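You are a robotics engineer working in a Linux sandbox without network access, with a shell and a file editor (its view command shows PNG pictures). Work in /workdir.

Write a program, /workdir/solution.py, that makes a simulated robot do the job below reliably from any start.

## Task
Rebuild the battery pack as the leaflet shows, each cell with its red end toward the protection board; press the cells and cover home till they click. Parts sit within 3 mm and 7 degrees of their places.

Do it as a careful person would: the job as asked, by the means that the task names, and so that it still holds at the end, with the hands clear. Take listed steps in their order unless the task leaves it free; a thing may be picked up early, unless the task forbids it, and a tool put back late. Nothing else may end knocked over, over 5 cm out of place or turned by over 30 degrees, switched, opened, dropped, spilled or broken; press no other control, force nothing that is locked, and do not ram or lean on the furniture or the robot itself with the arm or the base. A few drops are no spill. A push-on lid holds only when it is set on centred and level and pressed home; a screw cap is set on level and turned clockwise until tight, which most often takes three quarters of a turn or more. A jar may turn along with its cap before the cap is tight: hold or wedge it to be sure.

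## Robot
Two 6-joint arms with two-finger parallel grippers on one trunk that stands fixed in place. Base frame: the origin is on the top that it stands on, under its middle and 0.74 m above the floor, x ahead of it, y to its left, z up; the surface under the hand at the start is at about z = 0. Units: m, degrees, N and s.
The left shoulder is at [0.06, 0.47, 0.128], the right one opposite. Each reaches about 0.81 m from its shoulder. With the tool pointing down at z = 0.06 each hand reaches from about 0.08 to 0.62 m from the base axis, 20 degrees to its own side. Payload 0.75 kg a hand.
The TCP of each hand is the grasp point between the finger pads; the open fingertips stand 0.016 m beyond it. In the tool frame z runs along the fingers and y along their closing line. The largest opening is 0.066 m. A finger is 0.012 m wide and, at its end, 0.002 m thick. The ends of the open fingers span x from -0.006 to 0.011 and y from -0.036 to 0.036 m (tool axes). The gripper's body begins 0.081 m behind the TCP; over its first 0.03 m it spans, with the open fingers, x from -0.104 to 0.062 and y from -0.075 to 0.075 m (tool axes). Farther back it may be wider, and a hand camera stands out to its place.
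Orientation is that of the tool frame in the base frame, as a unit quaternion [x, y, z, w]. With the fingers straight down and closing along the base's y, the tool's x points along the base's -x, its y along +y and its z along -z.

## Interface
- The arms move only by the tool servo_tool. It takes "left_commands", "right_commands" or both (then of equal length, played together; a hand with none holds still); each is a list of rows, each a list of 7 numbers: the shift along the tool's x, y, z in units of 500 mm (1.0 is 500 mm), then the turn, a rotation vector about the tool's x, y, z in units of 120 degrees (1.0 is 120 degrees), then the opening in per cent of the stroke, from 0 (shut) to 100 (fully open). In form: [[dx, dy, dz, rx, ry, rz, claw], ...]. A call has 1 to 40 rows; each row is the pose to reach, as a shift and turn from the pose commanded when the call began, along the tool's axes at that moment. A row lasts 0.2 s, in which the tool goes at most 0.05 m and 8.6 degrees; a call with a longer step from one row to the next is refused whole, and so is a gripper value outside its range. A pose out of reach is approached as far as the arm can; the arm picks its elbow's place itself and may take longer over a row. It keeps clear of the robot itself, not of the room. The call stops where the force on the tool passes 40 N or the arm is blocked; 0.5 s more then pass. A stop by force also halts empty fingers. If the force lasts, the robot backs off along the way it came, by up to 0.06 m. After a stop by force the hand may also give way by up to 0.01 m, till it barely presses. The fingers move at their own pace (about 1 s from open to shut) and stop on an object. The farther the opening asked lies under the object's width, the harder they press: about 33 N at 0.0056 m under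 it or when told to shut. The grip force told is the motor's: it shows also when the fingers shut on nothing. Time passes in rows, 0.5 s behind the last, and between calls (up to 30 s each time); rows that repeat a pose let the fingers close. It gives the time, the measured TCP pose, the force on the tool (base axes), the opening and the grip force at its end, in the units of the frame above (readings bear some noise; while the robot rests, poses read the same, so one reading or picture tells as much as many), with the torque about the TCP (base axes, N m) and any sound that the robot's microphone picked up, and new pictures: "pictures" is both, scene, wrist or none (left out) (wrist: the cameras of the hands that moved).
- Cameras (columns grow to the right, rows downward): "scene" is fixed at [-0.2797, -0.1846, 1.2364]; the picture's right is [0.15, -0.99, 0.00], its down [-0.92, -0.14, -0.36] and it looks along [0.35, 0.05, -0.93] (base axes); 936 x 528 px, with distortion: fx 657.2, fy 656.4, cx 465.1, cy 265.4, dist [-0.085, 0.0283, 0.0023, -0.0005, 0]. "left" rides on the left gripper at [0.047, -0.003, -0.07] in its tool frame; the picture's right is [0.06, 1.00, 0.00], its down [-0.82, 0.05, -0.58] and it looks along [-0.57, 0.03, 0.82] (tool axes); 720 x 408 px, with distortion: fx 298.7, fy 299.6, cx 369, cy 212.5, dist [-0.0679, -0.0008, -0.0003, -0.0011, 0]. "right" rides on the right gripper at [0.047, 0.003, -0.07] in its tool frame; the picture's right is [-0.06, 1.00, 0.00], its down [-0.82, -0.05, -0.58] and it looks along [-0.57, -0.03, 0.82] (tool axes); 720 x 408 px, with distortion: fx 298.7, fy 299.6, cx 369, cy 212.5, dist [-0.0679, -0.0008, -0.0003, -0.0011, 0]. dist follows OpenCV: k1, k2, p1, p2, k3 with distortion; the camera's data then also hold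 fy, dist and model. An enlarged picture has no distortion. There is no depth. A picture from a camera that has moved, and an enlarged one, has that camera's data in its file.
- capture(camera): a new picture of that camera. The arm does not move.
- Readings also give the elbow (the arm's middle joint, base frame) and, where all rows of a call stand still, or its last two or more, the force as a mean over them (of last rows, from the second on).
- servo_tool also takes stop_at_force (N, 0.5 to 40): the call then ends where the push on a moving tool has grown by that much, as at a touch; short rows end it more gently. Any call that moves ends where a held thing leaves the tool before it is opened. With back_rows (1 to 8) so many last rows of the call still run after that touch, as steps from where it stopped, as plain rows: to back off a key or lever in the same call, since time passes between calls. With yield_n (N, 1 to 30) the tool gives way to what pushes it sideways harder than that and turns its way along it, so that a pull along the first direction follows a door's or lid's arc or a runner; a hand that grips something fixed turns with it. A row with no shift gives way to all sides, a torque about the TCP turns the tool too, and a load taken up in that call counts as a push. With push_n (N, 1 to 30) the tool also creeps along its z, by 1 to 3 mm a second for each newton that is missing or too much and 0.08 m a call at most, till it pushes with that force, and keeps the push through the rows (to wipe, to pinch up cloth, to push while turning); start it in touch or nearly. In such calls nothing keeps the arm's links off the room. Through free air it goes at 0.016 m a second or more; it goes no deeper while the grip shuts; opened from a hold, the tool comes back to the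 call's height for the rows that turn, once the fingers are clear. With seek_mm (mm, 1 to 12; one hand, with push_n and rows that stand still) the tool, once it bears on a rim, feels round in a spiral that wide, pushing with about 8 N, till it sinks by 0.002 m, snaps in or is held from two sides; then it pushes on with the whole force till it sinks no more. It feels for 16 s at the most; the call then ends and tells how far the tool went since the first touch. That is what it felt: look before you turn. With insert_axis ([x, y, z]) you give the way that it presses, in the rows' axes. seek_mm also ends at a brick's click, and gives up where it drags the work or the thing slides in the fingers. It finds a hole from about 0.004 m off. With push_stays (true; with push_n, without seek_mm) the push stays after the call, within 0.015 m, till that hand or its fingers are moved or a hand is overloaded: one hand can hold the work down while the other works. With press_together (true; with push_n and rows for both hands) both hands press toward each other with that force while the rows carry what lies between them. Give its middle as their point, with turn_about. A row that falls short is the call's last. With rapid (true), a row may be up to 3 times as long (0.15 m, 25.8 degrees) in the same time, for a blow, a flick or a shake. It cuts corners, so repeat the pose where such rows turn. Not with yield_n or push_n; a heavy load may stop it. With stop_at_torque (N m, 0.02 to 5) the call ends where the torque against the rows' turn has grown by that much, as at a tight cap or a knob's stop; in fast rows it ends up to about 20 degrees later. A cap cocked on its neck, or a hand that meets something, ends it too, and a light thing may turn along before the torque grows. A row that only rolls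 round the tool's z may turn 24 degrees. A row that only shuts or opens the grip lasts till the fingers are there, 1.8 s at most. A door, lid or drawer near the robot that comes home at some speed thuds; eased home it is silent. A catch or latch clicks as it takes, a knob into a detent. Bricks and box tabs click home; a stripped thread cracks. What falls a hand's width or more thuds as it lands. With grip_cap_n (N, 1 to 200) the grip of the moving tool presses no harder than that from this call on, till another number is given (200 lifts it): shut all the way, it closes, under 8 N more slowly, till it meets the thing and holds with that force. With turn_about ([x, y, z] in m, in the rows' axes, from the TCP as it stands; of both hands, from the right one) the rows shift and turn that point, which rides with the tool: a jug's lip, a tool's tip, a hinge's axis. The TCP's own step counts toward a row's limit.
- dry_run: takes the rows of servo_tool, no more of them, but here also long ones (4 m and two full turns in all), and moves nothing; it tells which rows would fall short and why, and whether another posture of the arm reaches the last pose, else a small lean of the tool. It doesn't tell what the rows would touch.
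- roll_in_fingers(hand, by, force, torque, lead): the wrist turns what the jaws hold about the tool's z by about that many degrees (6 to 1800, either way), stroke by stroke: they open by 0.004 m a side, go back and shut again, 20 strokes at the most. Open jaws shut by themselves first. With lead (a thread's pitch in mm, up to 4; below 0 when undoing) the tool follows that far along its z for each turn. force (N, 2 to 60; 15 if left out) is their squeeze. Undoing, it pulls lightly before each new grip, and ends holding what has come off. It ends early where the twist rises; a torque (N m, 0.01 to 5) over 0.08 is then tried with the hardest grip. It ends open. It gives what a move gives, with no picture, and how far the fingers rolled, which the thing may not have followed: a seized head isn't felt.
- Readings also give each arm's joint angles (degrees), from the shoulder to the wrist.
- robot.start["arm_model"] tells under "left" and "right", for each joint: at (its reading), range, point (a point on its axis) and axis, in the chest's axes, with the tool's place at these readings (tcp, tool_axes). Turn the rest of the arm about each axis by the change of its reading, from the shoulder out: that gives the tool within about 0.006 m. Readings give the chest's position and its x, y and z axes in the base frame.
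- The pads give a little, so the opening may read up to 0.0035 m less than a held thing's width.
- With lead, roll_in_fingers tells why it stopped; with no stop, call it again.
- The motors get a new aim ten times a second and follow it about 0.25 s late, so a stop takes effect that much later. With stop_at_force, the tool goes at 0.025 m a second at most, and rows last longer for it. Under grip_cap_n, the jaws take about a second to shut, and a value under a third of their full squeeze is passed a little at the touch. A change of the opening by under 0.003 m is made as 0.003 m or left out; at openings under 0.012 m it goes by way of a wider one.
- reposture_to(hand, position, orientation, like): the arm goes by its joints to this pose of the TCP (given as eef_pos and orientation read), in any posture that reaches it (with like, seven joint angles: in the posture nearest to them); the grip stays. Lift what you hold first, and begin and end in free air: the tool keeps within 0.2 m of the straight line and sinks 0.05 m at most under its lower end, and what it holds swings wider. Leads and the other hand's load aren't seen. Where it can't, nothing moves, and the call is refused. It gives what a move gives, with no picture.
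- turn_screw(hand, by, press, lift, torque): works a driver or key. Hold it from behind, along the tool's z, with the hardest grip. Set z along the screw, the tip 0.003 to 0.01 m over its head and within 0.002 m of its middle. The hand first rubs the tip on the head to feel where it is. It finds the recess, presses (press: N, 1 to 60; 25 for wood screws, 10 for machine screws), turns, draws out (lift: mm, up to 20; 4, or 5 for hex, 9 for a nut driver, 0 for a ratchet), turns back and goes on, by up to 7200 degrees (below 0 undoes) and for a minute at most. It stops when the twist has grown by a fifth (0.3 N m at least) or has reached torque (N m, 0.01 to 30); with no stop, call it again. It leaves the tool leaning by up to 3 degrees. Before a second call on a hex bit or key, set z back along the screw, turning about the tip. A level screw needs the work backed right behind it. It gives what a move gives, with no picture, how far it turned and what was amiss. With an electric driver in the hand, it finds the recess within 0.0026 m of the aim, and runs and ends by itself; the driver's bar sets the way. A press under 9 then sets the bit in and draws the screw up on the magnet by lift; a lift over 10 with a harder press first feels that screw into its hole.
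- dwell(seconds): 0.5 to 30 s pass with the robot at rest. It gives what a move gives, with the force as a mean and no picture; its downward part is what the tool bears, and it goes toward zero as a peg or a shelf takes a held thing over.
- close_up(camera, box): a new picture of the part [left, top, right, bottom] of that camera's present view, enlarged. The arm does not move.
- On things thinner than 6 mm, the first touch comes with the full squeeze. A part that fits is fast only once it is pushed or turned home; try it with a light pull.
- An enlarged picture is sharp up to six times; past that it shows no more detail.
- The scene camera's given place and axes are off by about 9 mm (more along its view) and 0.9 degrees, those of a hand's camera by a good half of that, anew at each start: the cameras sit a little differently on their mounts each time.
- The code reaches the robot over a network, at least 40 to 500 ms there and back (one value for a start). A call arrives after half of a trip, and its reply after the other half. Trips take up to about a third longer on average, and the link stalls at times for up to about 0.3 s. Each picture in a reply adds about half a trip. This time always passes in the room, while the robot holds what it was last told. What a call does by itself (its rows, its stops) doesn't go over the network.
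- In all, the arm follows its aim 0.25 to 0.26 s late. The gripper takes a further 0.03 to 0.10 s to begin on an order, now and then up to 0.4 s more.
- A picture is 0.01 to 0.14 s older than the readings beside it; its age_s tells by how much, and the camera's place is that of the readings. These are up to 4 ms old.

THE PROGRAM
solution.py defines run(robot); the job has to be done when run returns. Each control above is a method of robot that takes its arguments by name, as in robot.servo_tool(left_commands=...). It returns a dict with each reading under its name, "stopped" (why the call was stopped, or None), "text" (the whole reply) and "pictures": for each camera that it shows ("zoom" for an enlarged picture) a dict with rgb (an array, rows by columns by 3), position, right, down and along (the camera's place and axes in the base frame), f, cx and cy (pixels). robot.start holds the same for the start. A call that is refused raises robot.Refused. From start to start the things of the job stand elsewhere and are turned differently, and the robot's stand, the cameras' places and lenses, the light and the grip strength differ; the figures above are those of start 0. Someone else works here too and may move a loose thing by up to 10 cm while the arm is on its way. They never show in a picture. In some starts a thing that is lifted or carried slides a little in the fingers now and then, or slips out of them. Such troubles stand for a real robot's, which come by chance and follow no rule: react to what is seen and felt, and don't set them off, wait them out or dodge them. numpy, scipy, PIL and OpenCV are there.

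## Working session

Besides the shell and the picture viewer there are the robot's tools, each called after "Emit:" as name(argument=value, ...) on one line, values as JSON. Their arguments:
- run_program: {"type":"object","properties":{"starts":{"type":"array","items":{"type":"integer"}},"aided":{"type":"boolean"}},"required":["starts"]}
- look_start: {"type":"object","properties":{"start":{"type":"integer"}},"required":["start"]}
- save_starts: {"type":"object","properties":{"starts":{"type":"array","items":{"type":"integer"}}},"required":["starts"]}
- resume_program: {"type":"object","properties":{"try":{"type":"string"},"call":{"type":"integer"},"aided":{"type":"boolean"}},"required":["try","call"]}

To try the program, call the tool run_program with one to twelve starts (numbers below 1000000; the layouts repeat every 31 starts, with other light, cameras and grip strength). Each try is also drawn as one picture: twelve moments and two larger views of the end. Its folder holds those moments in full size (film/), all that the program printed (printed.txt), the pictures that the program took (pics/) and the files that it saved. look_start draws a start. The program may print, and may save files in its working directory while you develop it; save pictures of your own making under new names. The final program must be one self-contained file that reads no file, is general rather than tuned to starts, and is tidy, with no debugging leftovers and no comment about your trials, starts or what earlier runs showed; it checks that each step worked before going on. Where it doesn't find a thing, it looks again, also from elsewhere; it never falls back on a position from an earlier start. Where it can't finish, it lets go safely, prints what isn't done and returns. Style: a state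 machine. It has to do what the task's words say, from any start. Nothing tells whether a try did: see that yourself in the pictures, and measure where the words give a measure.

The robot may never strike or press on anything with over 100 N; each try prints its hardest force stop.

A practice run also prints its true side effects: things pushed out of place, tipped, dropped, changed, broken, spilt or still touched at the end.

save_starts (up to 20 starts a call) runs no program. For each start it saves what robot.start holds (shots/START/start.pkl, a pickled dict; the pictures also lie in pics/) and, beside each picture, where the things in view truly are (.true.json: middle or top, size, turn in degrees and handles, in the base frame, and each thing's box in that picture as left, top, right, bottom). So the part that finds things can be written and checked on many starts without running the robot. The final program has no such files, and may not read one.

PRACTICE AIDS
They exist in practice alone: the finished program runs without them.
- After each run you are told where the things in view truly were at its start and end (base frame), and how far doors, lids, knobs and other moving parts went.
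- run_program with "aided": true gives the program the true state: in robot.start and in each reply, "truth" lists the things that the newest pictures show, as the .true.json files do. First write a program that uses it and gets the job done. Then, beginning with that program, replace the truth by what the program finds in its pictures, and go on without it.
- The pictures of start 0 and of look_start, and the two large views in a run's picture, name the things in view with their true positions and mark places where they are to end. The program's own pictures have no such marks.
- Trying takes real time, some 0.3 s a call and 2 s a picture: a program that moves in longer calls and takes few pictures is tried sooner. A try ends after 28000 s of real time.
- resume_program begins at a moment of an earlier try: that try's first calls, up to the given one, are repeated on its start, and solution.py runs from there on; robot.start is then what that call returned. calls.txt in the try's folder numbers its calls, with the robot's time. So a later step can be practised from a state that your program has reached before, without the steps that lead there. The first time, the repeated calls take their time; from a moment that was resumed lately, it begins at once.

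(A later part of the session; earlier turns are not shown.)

```bash
cd /workdir; cat src/70_job*
```

```text
# ---------------------------------------------------------------- the job, as a state machine

PARK = (270, 480, 250)  # in the base frame, to the arm's own side
SHELL_AREA = ((100, 450), (-220, 220))  # in the base frame
# What else stands on the table: the shape that is looked for, the shape that is kept clear of, and where to look.
FIXTURES = {"leaflet": (LEAFLET_FACE, LEAFLET, ((-120, 150), (110, 230))), "tray": (TRAY[:1], TRAY, ((-470, -340), (10, 200)))}
# Views of the shell for calibrating: fingertips' x and height, yaw, pitch and lean, mirrored for the left arm.
CALIBRATION_VIEWS = ((70, 95, 0, 0, 0), (70, 60, 0, 0, -15), (20, 55, 0, -18, 0), (95, 60, 0, 12, 8),
                     (30, 60, 180, 0, 0), (60, 80, 180, 10, 12), (50, 70, 45, 0, 0))
PUSHES = (9, 15, 21, 28, 35, 42)  # newtons, asked one after the other till the click
MOST_TRIES, MOST_STEPS = 8, 400


class Job:
    """Each state is a method that returns the next state, or None at the end."""

    def __init__(self, robot):
        self.robot = robot
        self.arms = [Arm(robot, side) for side in ("right", "left")]
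        self.bench = Bench(self.arms)
        self.calibration = self.scene = None
        self.uncalibrated = list(self.arms)
        self.ghosts = []  # parts that the scene camera showed, but that a hand's camera didn't find
        self.plan = self.way = None
        self.inspected = False
        self.hold = None  # the tool's pose in the frame of the part that it holds
        self.shell = np.eye(4)  # the shell's pose as the working hand last saw it
        self.trouble = "it took too many steps"

    def run(self):
        state = self.begin
        for _ in range(MOST_STEPS):
            try:
                state = state()
            except self.robot.Refused as refusal:
                state = self.recover if self.scene is not None else self.give_up(f"a call was refused: {refusal}")
            if state is None:
                return
        self.finish()

    # ------------------------------------------------------------ moving about

    def parking(self, arm):
        return arm.base @ pose(np.multiply(PARK, (1, -arm.sign, 1)), DOWN)

    def route(self, arm, T):
        load = np.zeros((0, 3))
        if self.hold is not None and arm is self.plan.arm:
            load = move(inv(self.hold), self.plan.part.kind.points)
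        return self.bench.route(arm, arm.solve(T), load)

    def park(self, *arms):
        for arm in arms:
            if not arm.parked:
                arm.opening = STROKE if arm.width > STROKE - 2 else arm.opening
                path = self.route(arm, self.parking(arm))
                arm.parked = path is not None and arm.sweep(path)
        return all(arm.parked for arm in arms)

    def travel(self, arm, T, then=()):
        """Takes a hand to a pose, if the robot will let it go there and on through further poses."""
        if not self.park(*[other for other in self.arms if other is not arm]):
            return False
        path = self.route(arm, T)
        if path is None or not arm.reaches(np.vstack([path, *[arm.solve(further) for further in then]])):
            self.bench.barred.append((arm, T))
            return False
        arm.parked = False
        return arm.sweep(path)

    def holding(self):
        return self.hold is not None and -4.5 < self.plan.arm.width - self.plan.width < 4

    def let_go(self):
        """Opens the fingers a little and takes them up and away."""
        arm, self.hold = self.plan.arm, None
        arm.grip(min(self.plan.width + SLACK, STROKE))
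        arm.glide(raised(arm.tool(), 30))

    def look_at(self, point, distance, frame=None):
        """Brings a hand's camera over a point; gives the arm and its picture."""
        arm, T = self.bench.vantage(np.array(point, float), distance)
        if arm is not None:
            arm.opening = STROKE
        return (arm, arm.look(frame)) if arm is not None and self.travel(arm, T) else (None, None)

    # ------------------------------------------------------------ finding out where things are

    def begin(self):
        """Takes both hands out of the view and finds the shell, which all other places are measured from."""
        for arm in self.arms:
            arm.parked = arm.glide(raised(arm.tool(), 20), self.parking(arm), pace=25)
        told = View.of(self.robot.start["pictures"]["scene"]).told
        for margin in (150, 400):
            frame = area_corners(np.add(SHELL_AREA, (-margin, margin)))
            view = close_up(self.robot, "scene", move(inv(told), frame))
            shell = find_shell(view, view.told, np.add(SHELL_AREA, (150 - margin, margin - 150)))
            if shell is not None:
                self.scene = inv(shell)
                found = view.told @ shell
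                flat = pose((*found[:2, 3], 0), turn(EZ, heading(found[:3, 0])))
                self.calibration = Calibration(self.arms, inv(flat))
                return self.survey
        return self.give_up("the shell was not found")

    def note(self, view, camera, area, blinds=(), depth=1.0, ignore=()):
        """Adds the missing parts that a picture shows to those known."""
        for kind in SEARCH:
            missing = self.missing(kind)
            for part in find_parts(view, camera, kind, area, 12, blinds, depth) if missing else ():
                taken = [solid for other in self.bench.loose + self.bench.placed() + list(ignore)
                         if other.kind is kind or kind is PCBS for solid in other.bulk()]
                taken += [solid for solids in self.bench.fixtures.values() for solid in solids]
                column = part.T[:3, 3] + np.outer(np.arange(-10, 11, 5), EZ)
                if self.missing(kind) and all(solid.depth(column).min() > 0 for solid in taken):
                    self.bench.loose.append(part)

    def note_fixtures(self, view, camera, blinds=()):
        for name, (face, solids, area) in FIXTURES.items():
            T = None if name in self.bench.fixtures else find_fixture(view, camera, face, area, blinds)
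            if T is not None:
                self.bench.fixtures[name] = [solid.at(T) for solid in solids]

    def missing(self, kind):
        return self.bench.wanted(kind) - sum(part.kind is kind for part in self.bench.loose)

    def survey(self):
        """Finds the leaflet, the tray and the loose parts with the scene camera."""
        self.park(*self.arms)
        if len(self.bench.fixtures) < len(FIXTURES):
            frame = np.vstack([move(pose((*np.mean(area, 1), 0)), surround(np.eye(4), solids, 60))
                               for _, solids, area in FIXTURES.values()])
            self.note_fixtures(close_up(self.robot, "scene", move(inv(self.scene), frame)), self.scene)
        self.bench.loose = []
        self.note(close_up(self.robot, "scene", move(inv(self.scene), area_corners(TABLE))), self.scene, TABLE,
                  ignore=self.ghosts)
        return self.calibrate if self.uncalibrated else self.search

    def calibrate(self):
        """Lets one hand look at the shell from several sides, to learn where its fingers and camera truly are."""
        arm, views, sights = self.uncalibrated[0], [], 0
        arm.opening = STROKE
        for x, z, yaw, pitch, lean in CALIBRATION_VIEWS:
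            shifts = np.arange(-30, 121, 15)
            poses = np.array([hand((arm.sign * (x + shift), 0, z), yaw + 90 - 90 * arm.sign, pitch, arm.sign * lean + more)
                              for more in (0, -10 * arm.sign, 10 * arm.sign) for shift in shifts])
            costs = np.concatenate([(shifts / 30) ** 2 + extra for extra in (0, 3, 3)])
            _, T = self.bench.cheapest(poses, costs, STROKE, [arm])
            if sights == 5 or T is None or not self.travel(arm, T):
                continue
            views.append(arm.look())
            self.calibration.add_tip(arm, fit_fingertips(views, arm))
            fit = fit_shell(views[-1], arm, search=12 if sights else 54)
            if fit.good(0.6, 150):
                self.calibration.add(arm, fit)
                sights += 1
        if sights < 3 or arm not in self.calibration.tips:
            return self.give_up(f"the {arm.side} hand could not make out the shell")
        self.uncalibrated.pop(0)
        return self.calibrate if self.uncalibrated else self.search

    def search(self):
        """Looks with the hands' cameras for parts that the scene camera didn't show, first round the mast."""
        mast = self.arms[0].base[:2, 3]
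        stations = product(*[np.arange(low + 70, high, 140) for low, high in TABLE])
        for x, y in sorted(stations, key=lambda station: np.linalg.norm(station - mast - (0, 100))):
            if not any(self.missing(kind) for kind in SEARCH):
                break
            arm, view = self.look_at((x, y, 10), 260)
            if view is not None:
                self.note(view, arm.camera(), ((x - 180, x + 180), (y - 180, y + 180)), arm.blinds(), 4.0)
        return self.choose

    # ------------------------------------------------------------ bringing one part to its seat

    def choose(self):
        """Picks the next part, its seat, the arm and the grip."""
        if all(seat.filled for seat in self.bench.seats):
            return self.finish
        plans = self.bench.plans()
        if not plans:
            return self.retry(next(seat for seat in self.bench.seats if not seat.filled), self.survey)
        self.plan = plans[0]
        if not np.isfinite(self.plan.cost):
            return self.give_up(f"no hand can take the {self.plan.part.kind.name}")
        closing = self.plan.part.kind is COVERS and floor(self.plan.part.T[:3, 3]) < 10
        return self.retry(self.plan.seat, self.inspect if closing else self.approach)

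    def retry(self, seat, state):
        seat.tries += 1
        return state if seat.tries <= MOST_TRIES else self.give_up(f"the {seat.name} took too many tries")

    def inspect(self):
        """Sights the shell from where the cover will hide it, and makes sure that all sits right under the cover."""
        plan, inside = self.plan, self.bench.seats[:-1]
        arm, view = plan.arm, None
        arm.opening = STROKE
        if self.travel(arm, plan.seat.ways[0, 0] @ inv(plan.part.T) @ plan.grasp):
            view = arm.look()
            self.sight_shell(view, arm)
        shell = self.shell
        for seat in inside if not self.inspected else ():
            if view is None or not seat.holds(find_seated(view, inv(self.shell) @ arm.camera(), seat, arm.blinds())):
                arm, view = self.look_at(seat.poses[0][:3, 3], 150)
                if view is not None and not seat.holds(find_seated(view, self.sight_shell(view, arm), seat, arm.blinds())):
                    seat.filled = seat.holds(self.examine(seat), 3, 3, 7)
                    view = None
        self.shell, self.inspected = shell, all(seat.filled for seat in inside)
        return self.approach if self.inspected else self.survey

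    def examine(self, seat):
        """Looks closely at a seat; gives the pose of a part that lies in it or nearly so, or None."""
        part = Part(seat.kind, raised(seat.poses[0], 4))
        self.bench.loose.append(part)
        arm, view = self.look_at(part.T[:3, 3], 150, surround(part.T, seat.kind.solids, 25))
        self.bench.loose.remove(part)
        if view is None:
            return None
        camera = self.sight_shell(view, arm, [solid.at(inv(arm.camera()) @ part.T) for solid in seat.kind.solids])
        T = find_seated(view, camera, seat, arm.blinds())
        return T if seat.holds(T) else refine_part(view, camera, part, arm.blinds())

    def sight_shell(self, view, arm, load=()):
        """Notes where a hand's picture shows the shell; gives the camera's pose in the shell's frame."""
        fit = fit_shell(view, arm, self.bench.placed(), load=load)
        if not fit.good(0.6, 100):
            fit = fit_shell(view, arm, self.bench.placed(), 9, load)
        self.shell = arm.camera() @ fit.T if fit.good(0.5, 100) else np.eye(4)
        return inv(self.shell) @ arm.camera()

    def approach(self):
        """Hovers over the part and measures it with the hand's camera."""
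        arm, part, seat = self.plan.arm, self.plan.part, self.plan.seat
        for _ in range(3):
            plan, hover = self.plan, self.plan.grasp @ pose((0, 0, -HOVER))
            arm.opening = min(plan.width + 28, STROKE)
            if not self.travel(arm, hover, (plan.grasp, raised(plan.grasp, LIFT))):
                self.bench.barred.append((arm, plan.grasp))
                return self.choose
            T = refine_part(arm.look(surround(part.T, part.kind.solids, 14)), arm.camera(), part, arm.blinds())
            if T is None:
                return self.look_around
            part.T = Part(part.kind, T).T
            self.plan = self.bench.replan(plan)
            distance, angle = gap(self.plan.grasp, plan.grasp)
            if not np.isfinite(self.plan.cost) or self.plan.arm is not arm:
                break
            if distance < 18 and angle < 20:
                return self.grasp
        return self.choose

    def look_around(self):
        """The part isn't where it was: looks for it nearby, else over the whole table."""
        arm, lost = self.plan.arm, self.plan.part
        self.bench.loose.remove(lost)
        arm.opening = STROKE
        arm.glide(raised(arm.tool(), 40))
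        area = lost.T[:2, 3:] + (-150, 150)
        self.note(arm.look(), arm.camera(), area, arm.blinds(), 6.0)
        if not self.missing(lost.kind):
            return self.choose
        self.ghosts.append(lost)
        return self.survey

    def grasp(self):
        """Closes the fingers on the part and lifts it."""
        plan, arm = self.plan, self.plan.arm
        near = plan.grasp @ pose((0, 0, -20))
        arm.opening = min(plan.width + SLACK, STROKE)
        arm.glide(near)
        arm.settle(near, 1.0, 1.5)
        arm.glide(plan.grasp, pace=5)
        if gap(arm.tool(), plan.grasp)[0] < 6:
            arm.settle(plan.grasp, 1.5, 1.0, 2, 2)
            arm.grip(0)
            held = inv(arm.tool()) @ plan.part.T
            held[1, 3] = 0
            self.take(held)
        if not self.holding():
            self.let_go()
            return self.choose
        self.bench.loose.remove(plan.part)
        arm.glide(raised(arm.tool(), LIFT))
        return self.carry

    def take(self, held):
        self.hold = inv(unrolled(held, -EZ) if self.plan.part.kind.round else held)

    def best_way(self):
        plan = self.plan
        costs = self.bench.layings(plan.seat, self.hold[None], np.array([plan.width]))[plan.arm][:, 0]
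        return plan.seat.ways[costs.argmin()] if np.isfinite(costs.min()) else None

    def carry(self):
        """Brings the part over its seat, and measures both the part in the fingers and the shell."""
        plan, arm, kind = self.plan, self.plan.arm, self.plan.part.kind
        for _ in range(3):
            self.way = self.best_way()
            if not self.holding() or self.way is None or not self.travel(arm, self.way[0] @ self.hold):
                break
            view = arm.look(surround(arm.tool() @ inv(self.hold), kind.solids, 22))
            held = refine_held(view, arm, kind, inv(self.hold))
            if held is None:
                break
            self.take(held)
            if kind is not COVERS:
                self.sight_shell(view, arm, [solid.at(inv(arm.mount) @ held) for solid in kind.solids])
            self.way = self.best_way()
            if self.way is not None and gap(arm.tool(), self.way[0] @ self.hold)[1] < 20:
                return self.lay
        return self.recover

    def lay(self):
        """Lowers the part into its seat and lets go."""
        seat, arm = self.plan.seat, self.plan.arm
        goals = self.shell @ self.way @ self.hold
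        arm.clicked = False
        for goal in goals[1:seat.free]:
            arm.glide(goal, pace=4)
            arm.settle(goal, 0.7, 1.3, 0.6 if seat.kind is COVERS else 1.2, 4)
        arm.glide(*goals[seat.free:], pace=3)
        if not self.holding():
            return self.recover
        if (inv(self.shell) @ arm.tool() @ inv(self.hold) - seat.poses[0])[2, 3] > seat.proud:
            arm.glide(raised(arm.tool(), 20))
            return self.retry(seat, self.carry)
        self.let_go()
        seat.clicked, seat.presses = arm.clicked, 0
        return self.check if seat.top is None else self.press

    def press(self):
        """Pushes on the part with the fingertips, harder and harder till it clicks: on its middle, then toward its ends."""
        seat, worker = self.plan.seat, self.plan.arm
        opening, reach = (9, 15) if seat.kind.round else (20, 70)
        spot = seat.poses[0][:2, 3] + ((0, -reach, reach)[seat.presses], 0)
        seat.presses += 1
        angles = np.array(list(product((0, 180), (0, -8, 8, -16, 16), (0, -4, 4, -8, 8, -12, 12))))
        poses = np.array([hand((*spot, seat.top + 14), *each) for each in angles])
        costs = (angles[:, 1] / 8) ** 2 + (angles[:, 2] / 4) ** 2 + (poses[:, :3, 0] @ worker.tool()[:3, 0] < 0)
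        arm, T = self.bench.cheapest(poses, costs, opening, self.arms)
        if arm is None:
            return self.check
        arm.opening, arm.clicked = opening, seat.clicked
        T = self.shell @ T if arm is worker else T
        if not self.travel(arm, T):
            return self.check
        arm.settle(T, 1.0, 2.0)
        arm.glide(raised(T, -9.5), pace=3)
        sunk = arm.push(PUSHES) - move(T, TIP)[2] < -12
        arm.glide(raised(arm.tool(), 20))
        seat.clicked = arm.clicked
        seat.filled = seat.clicked and sunk
        return self.choose if seat.filled else self.check

    def check(self):
        """Looks whether the part sits in its seat. If it nearly does it is pressed again, else it counts as loose."""
        seat = self.plan.seat
        T = self.examine(seat)
        seat.filled = seat.holds(T) and (seat.top is None or seat.clicked)
        if seat.filled:
            return self.choose
        if seat.top is not None and seat.presses < 3 and seat.holds(T, 4, 9, 9):
            return self.press
        if T is None:
            return self.survey
        self.bench.loose.append(Part(seat.kind, T))
        return self.choose

    # ------------------------------------------------------------ when something has gone amiss

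    def put_down(self):
        """Sets a part that is still in the fingers down on a free spot."""
        arm = self.plan.arm
        for _ in range(3):
            spot = self.bench.resting_place(self.plan, self.hold) if self.holding() else None
            if spot is not None and self.travel(arm, raised(spot, 30) @ self.hold):
                arm.glide(raised(spot, 5) @ self.hold)
                break
        if self.holding():
            T = arm.tool() @ inv(self.hold)
            arm.glide(raised(arm.tool(), floor(T[:3, 3]) + self.plan.part.kind.rest - T[2, 3]), pace=4)
        self.let_go()

    def recover(self):
        if self.hold is not None:
            self.put_down()
        return self.survey

    def give_up(self, trouble):
        self.trouble = trouble
        return self.finish

    def finish(self):
        """Takes the hands away and tells what is left to do."""
        if self.hold is not None:
            self.put_down()
        if self.scene is not None:
            self.park(*self.arms)
        left = [seat.name for seat in self.bench.seats if not seat.filled]
        print(f"Stopped because {self.trouble}. Not done: {', '.join(left)}." if left else "The pack is assembled.")


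def run(robot):
    Job(robot).run()
```

```bash
cd /workdir; cat dev/debug.py dev/base.py dev/sub.py dev/show.py dev/lay.py dev/plan1.py; ls runs | tail
```

```text
# ================= dev logging (not part of the final program)
import pickle as _pk, re as _re, time as _time, traceback as _tb, io as _io
np.set_printoptions(precision=1, suppress=True, linewidth=200)
_LOG, _OUT, _J, _N, _T = [], [], [], [0], []
def _p(*a): _OUT.append(' '.join(x if isinstance(x, str) else ('%.2f' % x if isinstance(x, (float, np.floating)) else str(x)) for x in a))
def _xt(r): return [l for l in r['text'].split('\n') if not _re.match(r'(left|right)_(eef_pos|orientation|ft_force|moment|gripper_width|finger_force|joint angles|elbow|mean force):|time:|chest |(left|right) joints allow', l)]
def _f(T): return '(%.1f %.1f %.1f|y%.1f p%.1f r%.1f)' % (*T[:3, 3], heading(T[:3, 0]), np.degrees(np.arcsin(T[2, 0])), np.degrees(np.arcsin(T[2, 1])))
def _h(T): return '(%.1f %.1f %.1f|t%.0f)' % (*move(T, TIP), tilt(T))
class _Robot:
    def __init__(s, r): s.r, s.start, s.Refused, s.last = r, r.start, r.Refused, None
    def servo_tool(s, **k):
        _N[0] += 1
        if _N[0] > globals().get('MAX_CALLS', 520): raise RuntimeError('dev cap')
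        try: t = _time.time(); r = s.r.servo_tool(**k); _T.append(('s', len(list(k.values())[0]), _time.time() - t, r['time']))
        except s.Refused as e: _p('   REFUSED', str(e)[:200]); raise
        s.last = r; side = list(k)[0].split('_')[0]; F = np.array(r[side + '_ft_force'])
        if _xt(r) or r['stopped'] or np.linalg.norm(F) > 22: _p('   ! call', _N[0], side, r['stopped'], str(_xt(r))[:260], F)
        return r
    def dry_run(s, **k):
        _N[0] += 1; t = _time.time(); r = s.r.dry_run(**k); _T.append(('d', len(list(k.values())[0]), _time.time() - t, 0))
        if 'short' in r['text']: _p('   dry', r['text'][:300])
        return r
    def close_up(s, **k):
        _N[0] += 1; t = _time.time(); r = s.r.close_up(**k); _T.append((k['camera'], r['pictures']['zoom']['f'], _time.time() - t, 0)); p = dict(r['pictures']['zoom']); p['rgb'] = cv2.imencode('.jpg', np.ascontiguousarray(p['rgb']), [1, 96, cv2.IMWRITE_JPEG_SAMPLING_FACTOR, cv2.IMWRITE_JPEG_SAMPLING_FACTOR_444])[1]
        e = dict(name=_STATE[0], camera=k['camera'], pic=p, truth=r.get('truth'), scene=_J[0].scene, base=_J[0].arms[0].base)
        for a in _J[0].arms:
            if a.side == k['camera']: e.update(q=a.q, w=a.width, tool=a.tool(), mount=a.mount, hold=_J[0].hold)
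        e['placed'] = [(x.kind.name, x.T) for x in _J[0].bench.placed()]; e['loose'] = [(x.kind.name, x.T) for x in _J[0].bench.loose]
        if _J[0].plan: e['part'] = (_J[0].plan.part.kind.name, _J[0].plan.part.T)
        _LOG.append(e); _p('   pic', len(_LOG) - 1, k['camera'], 'f%.0f' % p['f']); return r
_STATE = ['']
def _wrap_state(name):
    fn = getattr(Job, name)
    def w(s):
        _STATE[0] = name; t = _time.process_time(); _p('>', name, 'call', _N[0]); nxt = fn(s)
        if name == 'choose' and s.plan: _p('   plan', s.plan.seat.name, s.plan.arm.side, s.plan.cost, _f(s.plan.part.T), _h(s.plan.grasp), 'try', s.plan.seat.tries)
        if name in ('survey', 'search', 'look_around'): _p('   loose', *[x.kind.name[:2] + _f(x.T) for x in s.bench.loose])
        if name == 'approach' and s.plan: _p('   plan', s.plan.arm.side, s.plan.cost, _h(s.plan.grasp))
        if name == 'grasp': _p('   width', s.plan.arm.width, 'held', _f(inv(s.hold)) if s.hold is not None else None)
        if name == 'calibrate': _p('   x', s.calibration.x, 'res', np.abs(s.calibration.misses(s.calibration.x)[30:]).max())
        _SEQ.append(name); _CPU[name] = _CPU.get(name, 0) + _time.process_time() - t
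        return nxt
    setattr(Job, name, w)
_SEQ, _CPU = [], {}
for _n in 'begin survey calibrate search choose inspect approach look_around grasp carry lay press check recover finish shove'.split():
    if hasattr(Job, _n): _wrap_state(_n)
_fo = fit_outline; _FITS = []
def fit_outline(*a, **k):
    f = _fo(*a, **k); _FITS.append(f); return f
def _wrap_fn(name, show):
    fn = globals()[name]
    def w(*a, **k):
        _FITS.clear(); r = fn(*a, **k); _p('  ', name, show(r, *a), *['%.2f/%d' % (f.support, f.count) for f in _FITS[:6]]); return r
    globals()[name] = w
_o = lambda r, *a: None if r is None else _f(r)
_wrap_fn('refine_part', _o); _wrap_fn('refine_held', _o); _wrap_fn('find_fixture', _o); _wrap_fn('find_shell', _o)
_wrap_fn('fit_shell', lambda r, v, arm, *a: unstep(inv(r.hinge) @ arm.camera() @ r.T @ r.hinge) / DEGREES)
_wrap_fn('fit_fingertips', lambda r, *a: move(r.T, TIP)); _wrap_fn('find_seated', lambda r, v, c, seat, b: '%s %s %s' % (seat.holds(r), seat.name, _f(c @ _FITS[-1].T)))
def _wrap_arm(name, show):
    fn = getattr(Arm, name)
    def w(s, *a, **k):
        r = fn(s, *a, **k); _p('     ', name, r, *show(s, *a)); return r
    setattr(Arm, name, w)
_F = lambda s: np.array(_J[0].robot.last[s.side + '_ft_force'])
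_wrap_arm('settle', lambda s, T, *a: (move(s.tool(), TIP) - move(T, TIP), gap(s.tool(), T)[1]))
_wrap_arm('glide', lambda s, *T: (_h(s.tool()), move(s.tool(), TIP) - move(T[-1], TIP), _F(s)))
_wrap_arm('grip', lambda s, o: (o, s.width, _h(s.tool())))
_wrap_arm('bear', lambda s, o: (o, _h(s.tool()), _F(s)))
def run(robot):
    t0 = _time.time(); j = Job(_Robot(robot)); _J.append(j)
    if 'STOP_AT' in globals(): setattr(Job, STOP_AT, lambda s: s.finish)
    try: j.run()
    except Exception: _p(_tb.format_exc()); print(_tb.format_exc()[-300:])
    finally:
        _p('cpu', str({k: round(v) for k, v in _CPU.items()}))
        open('log.txt', 'w').write('\n'.join(_OUT) + '\n'); _pk.dump(_LOG, open('log.pkl', 'wb')); _pk.dump((t0, _time.time(), _T), open('time.pkl', 'wb'))
        print(''.join(x[:2] + ' ' for x in _SEQ if x not in ('grasp', 'carry', 'lay', 'approach')), len(_LOG), 'pics', _N[0], 'calls')
import glob,pickle,sys,time,json,os
def load(upto='99'):
    src=''.join(open(f).read() for f in sorted(glob.glob('/workdir/src/*.py')) if os.path.basename(f)[:2]<=upto)
    g={}; exec(compile(src,'solution','exec'),g); return g
globals().update({k:v for k,v in load(os.environ.get('UPTO','99')).items() if k!='__builtins__'})
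np.set_printoptions(precision=2,suppress=True,linewidth=170)
from PIL import Image
sys.path.insert(0,'/workdir/dev')
from mont import mont
def overlay(view,solids,T,blockers=(),up=1,img=None,reach=3):
    if img is None: img=cv2.resize(view.rgb.astype(np.uint8),None,fx=up,fy=up,interpolation=cv2.INTER_CUBIC)
    tags,points,inward,target,strength=match(view,solids,T,reach,blockers)
    px=view.pixels(move(T,points)); miss=((target-px)*inward).sum(1)
    for p,m,s in zip(px,miss,strength):
        q=np.round((p+0.5)*up-0.5).astype(int)
        cv2.rectangle(img,tuple(map(int,q)),tuple(map(int,q+(up>1))),(0,255,0) if (abs(m)<1.2 and s>.25) else (255,0,255),-1)
    return img
def undist(p):
    K=np.array([[p['f'],0,p['cx']],[0,p.get('fy',p['f']),p['cy']],[0,0,1]]); K2=K.copy(); K2[1,1]=p['f']
    q=dict(p); q['rgb']=cv2.undistort(np.ascontiguousarray(p['rgb']),K,np.array(p['dist']),None,K2); return View.of(q)
def loadlog(d):
    d=glob.glob("/workdir/runs/%03d_start%s"%(int(str(d).split(":")[0]),(str(d).split(":")+["*"])[1]))[0]
    L=pickle.load(open(d+'/log.pkl','rb'))
    for e in L:
        if e['pic']['rgb'].ndim<3: e['pic']['rgb']=cv2.imdecode(e['pic']['rgb'],1)
    return L
class LoggedArm:
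    def __init__(s,e): s.e=e; s.mount=e['mount']; s.width=e['w']
    def camera(s): return s.e['tool']@s.mount
    def tool(s): return s.e['tool']
    def blinds(s): return [x.at(inv(s.mount)) for x in fingers(s.width)]
KINDS={k.name:k for k in (CELLS,PCBS,COVERS)} if 'COVERS' in globals() else {}
def gam(im): return (255*(np.clip(im,0,255)/255)**0.7).astype(np.uint8)
def sub(p,old,new):
    p='/workdir/'+p; s=open(p).read(); assert s.count(old)==1,(p,old,s.count(old)); open(p,'w').write(s.replace(old,new))
def between(p,a,b,new):
    p='/workdir/'+p; s=open(p).read(); i=s.index(a); j=s.index(b,i) if b else len(s); open(p,'w').write(s[:i]+new+s[j:])
from base import *
L=loadlog(sys.argv[1])
if len(sys.argv)==2: print([(i,e['name']) for i,e in enumerate(L)]); sys.exit()
mont([(255*(L[int(a)]['pic']['rgb']/255)**0.7).astype(np.uint8) for a in sys.argv[2:]])
from base import *
def truth(n):
    th={}
    for c in ('left','right','scene'):
        p=f'/workdir/shots/{n}/pics/000_{c}.true.json'
        if os.path.exists(p):
            for t in json.load(open(p))['things']: th[(t['name'],tuple(t['centre']))]=t
    return list(th.values())
def layout(n):
    tr=truth(n); sh=[t for t in tr if 'tray' in t['name']][0]
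    Bw=inv(pose((sh['centre'][0]*1e3-105,sh['centre'][1]*1e3-375,0),turn(EZ,-90)))
    out=dict(Bw=Bw,cells=[],raw=tr,shell=sh)
    for t in tr:
        if 'cloth' in t['name']: continue
        yaw=t['yaw']-(90 if 'protection' in t['name'] else 0); z=t['centre'][2]*1e3
        if 'protection' in t['name']: z-=10
        if 'cover' in t['name']: z-=9
        T=Bw@pose((t['centre'][0]*1e3,t['centre'][1]*1e3,z),turn(EZ,yaw))
        if 'cell' in t['name']: out['cells'].append(T)
        else: out[t['name'].split()[-1] if 'kit' not in t['name'] else 'kit']=T
    return out
if __name__=='__main__':
    f=lambda T:'(%4.0f %4.0f %2.0f|%4.0f)'%(*T[:3,3],heading(T[:3,0]))
    for n in range(22,34):
        l=layout(n); b=inv(l['Bw'])
        print('%2d'%n,f(b),'leaf',f(l['leaflet']) if 'leaflet' in l else '-','tray',f(l['tray']) if 'tray' in l else '-','cov',f(l['cover']) if 'cover' in l else '-','pcb',f(l['board']) if 'board' in l else '-')
        print('     ',*[f(c) for c in l['cells']])
from base import *
from lay import layout
def bench(n):
    st=pickle.load(open(f'../shots/{n}/start.pkl','rb')); l=layout(n)
    arms=[Arm(type('R',(),dict(start=st))(),s) for s in ('right','left')]
    for a in arms: a.base=l['Bw']
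    B=Bench(arms); lf=[t for t in l['raw'] if t['name']=='battery leaflet'][0]
    LT=l['Bw']@pose(np.r_[np.array(lf['centre'][:2])*1e3,0],turn(EZ,lf['yaw']))@pose((0,-96.5,0))
    B.fixtures=dict(leaflet=[s.at(LT) for s in LEAFLET],tray=[s.at(l['tray']@pose((0,0,-20))) for s in TRAY])
    def lift(T,kind):
        T=T.copy(); 
        if kind is CELLS and 9.5<T[2,3]<13.9: T[2,3]=14
        if kind is PCBS and 1<T[2,3]<5: T[2,3]=5
        return Part(kind,T)
    B.loose=[lift(T,CELLS) for T in l['cells']]+[lift(l['board'],PCBS),Part(COVERS,l['cover'])]
    return B
if __name__=='__main__':
  for n in map(int,sys.argv[1:]) if len(sys.argv)>1 else range(31):
    B=bench(n); t0=time.time(); out=[]
    while not all(s.filled for s in B.seats):
        p=B.plans()[0]; g=inv(p.part.T)@p.grasp
        out.append('%s%.0f/t%.0f'%(p.arm.side[0],p.cost,tilt(p.grasp))+('(%.0f,%.0f z%.1f)'%(*p.part.T[:2,3],move(g,TIP)@g[:3,2]) if p.cost>6 else ''))
        B.loose.remove(p.part); p.seat.filled=True
    print(n,'%.1fs'%(time.time()-t0),*out)
007_start2
008_start27
009_start10
010_start2
011_start2
012_start2
013_start2
014_start2
015_start0
015_start13
```

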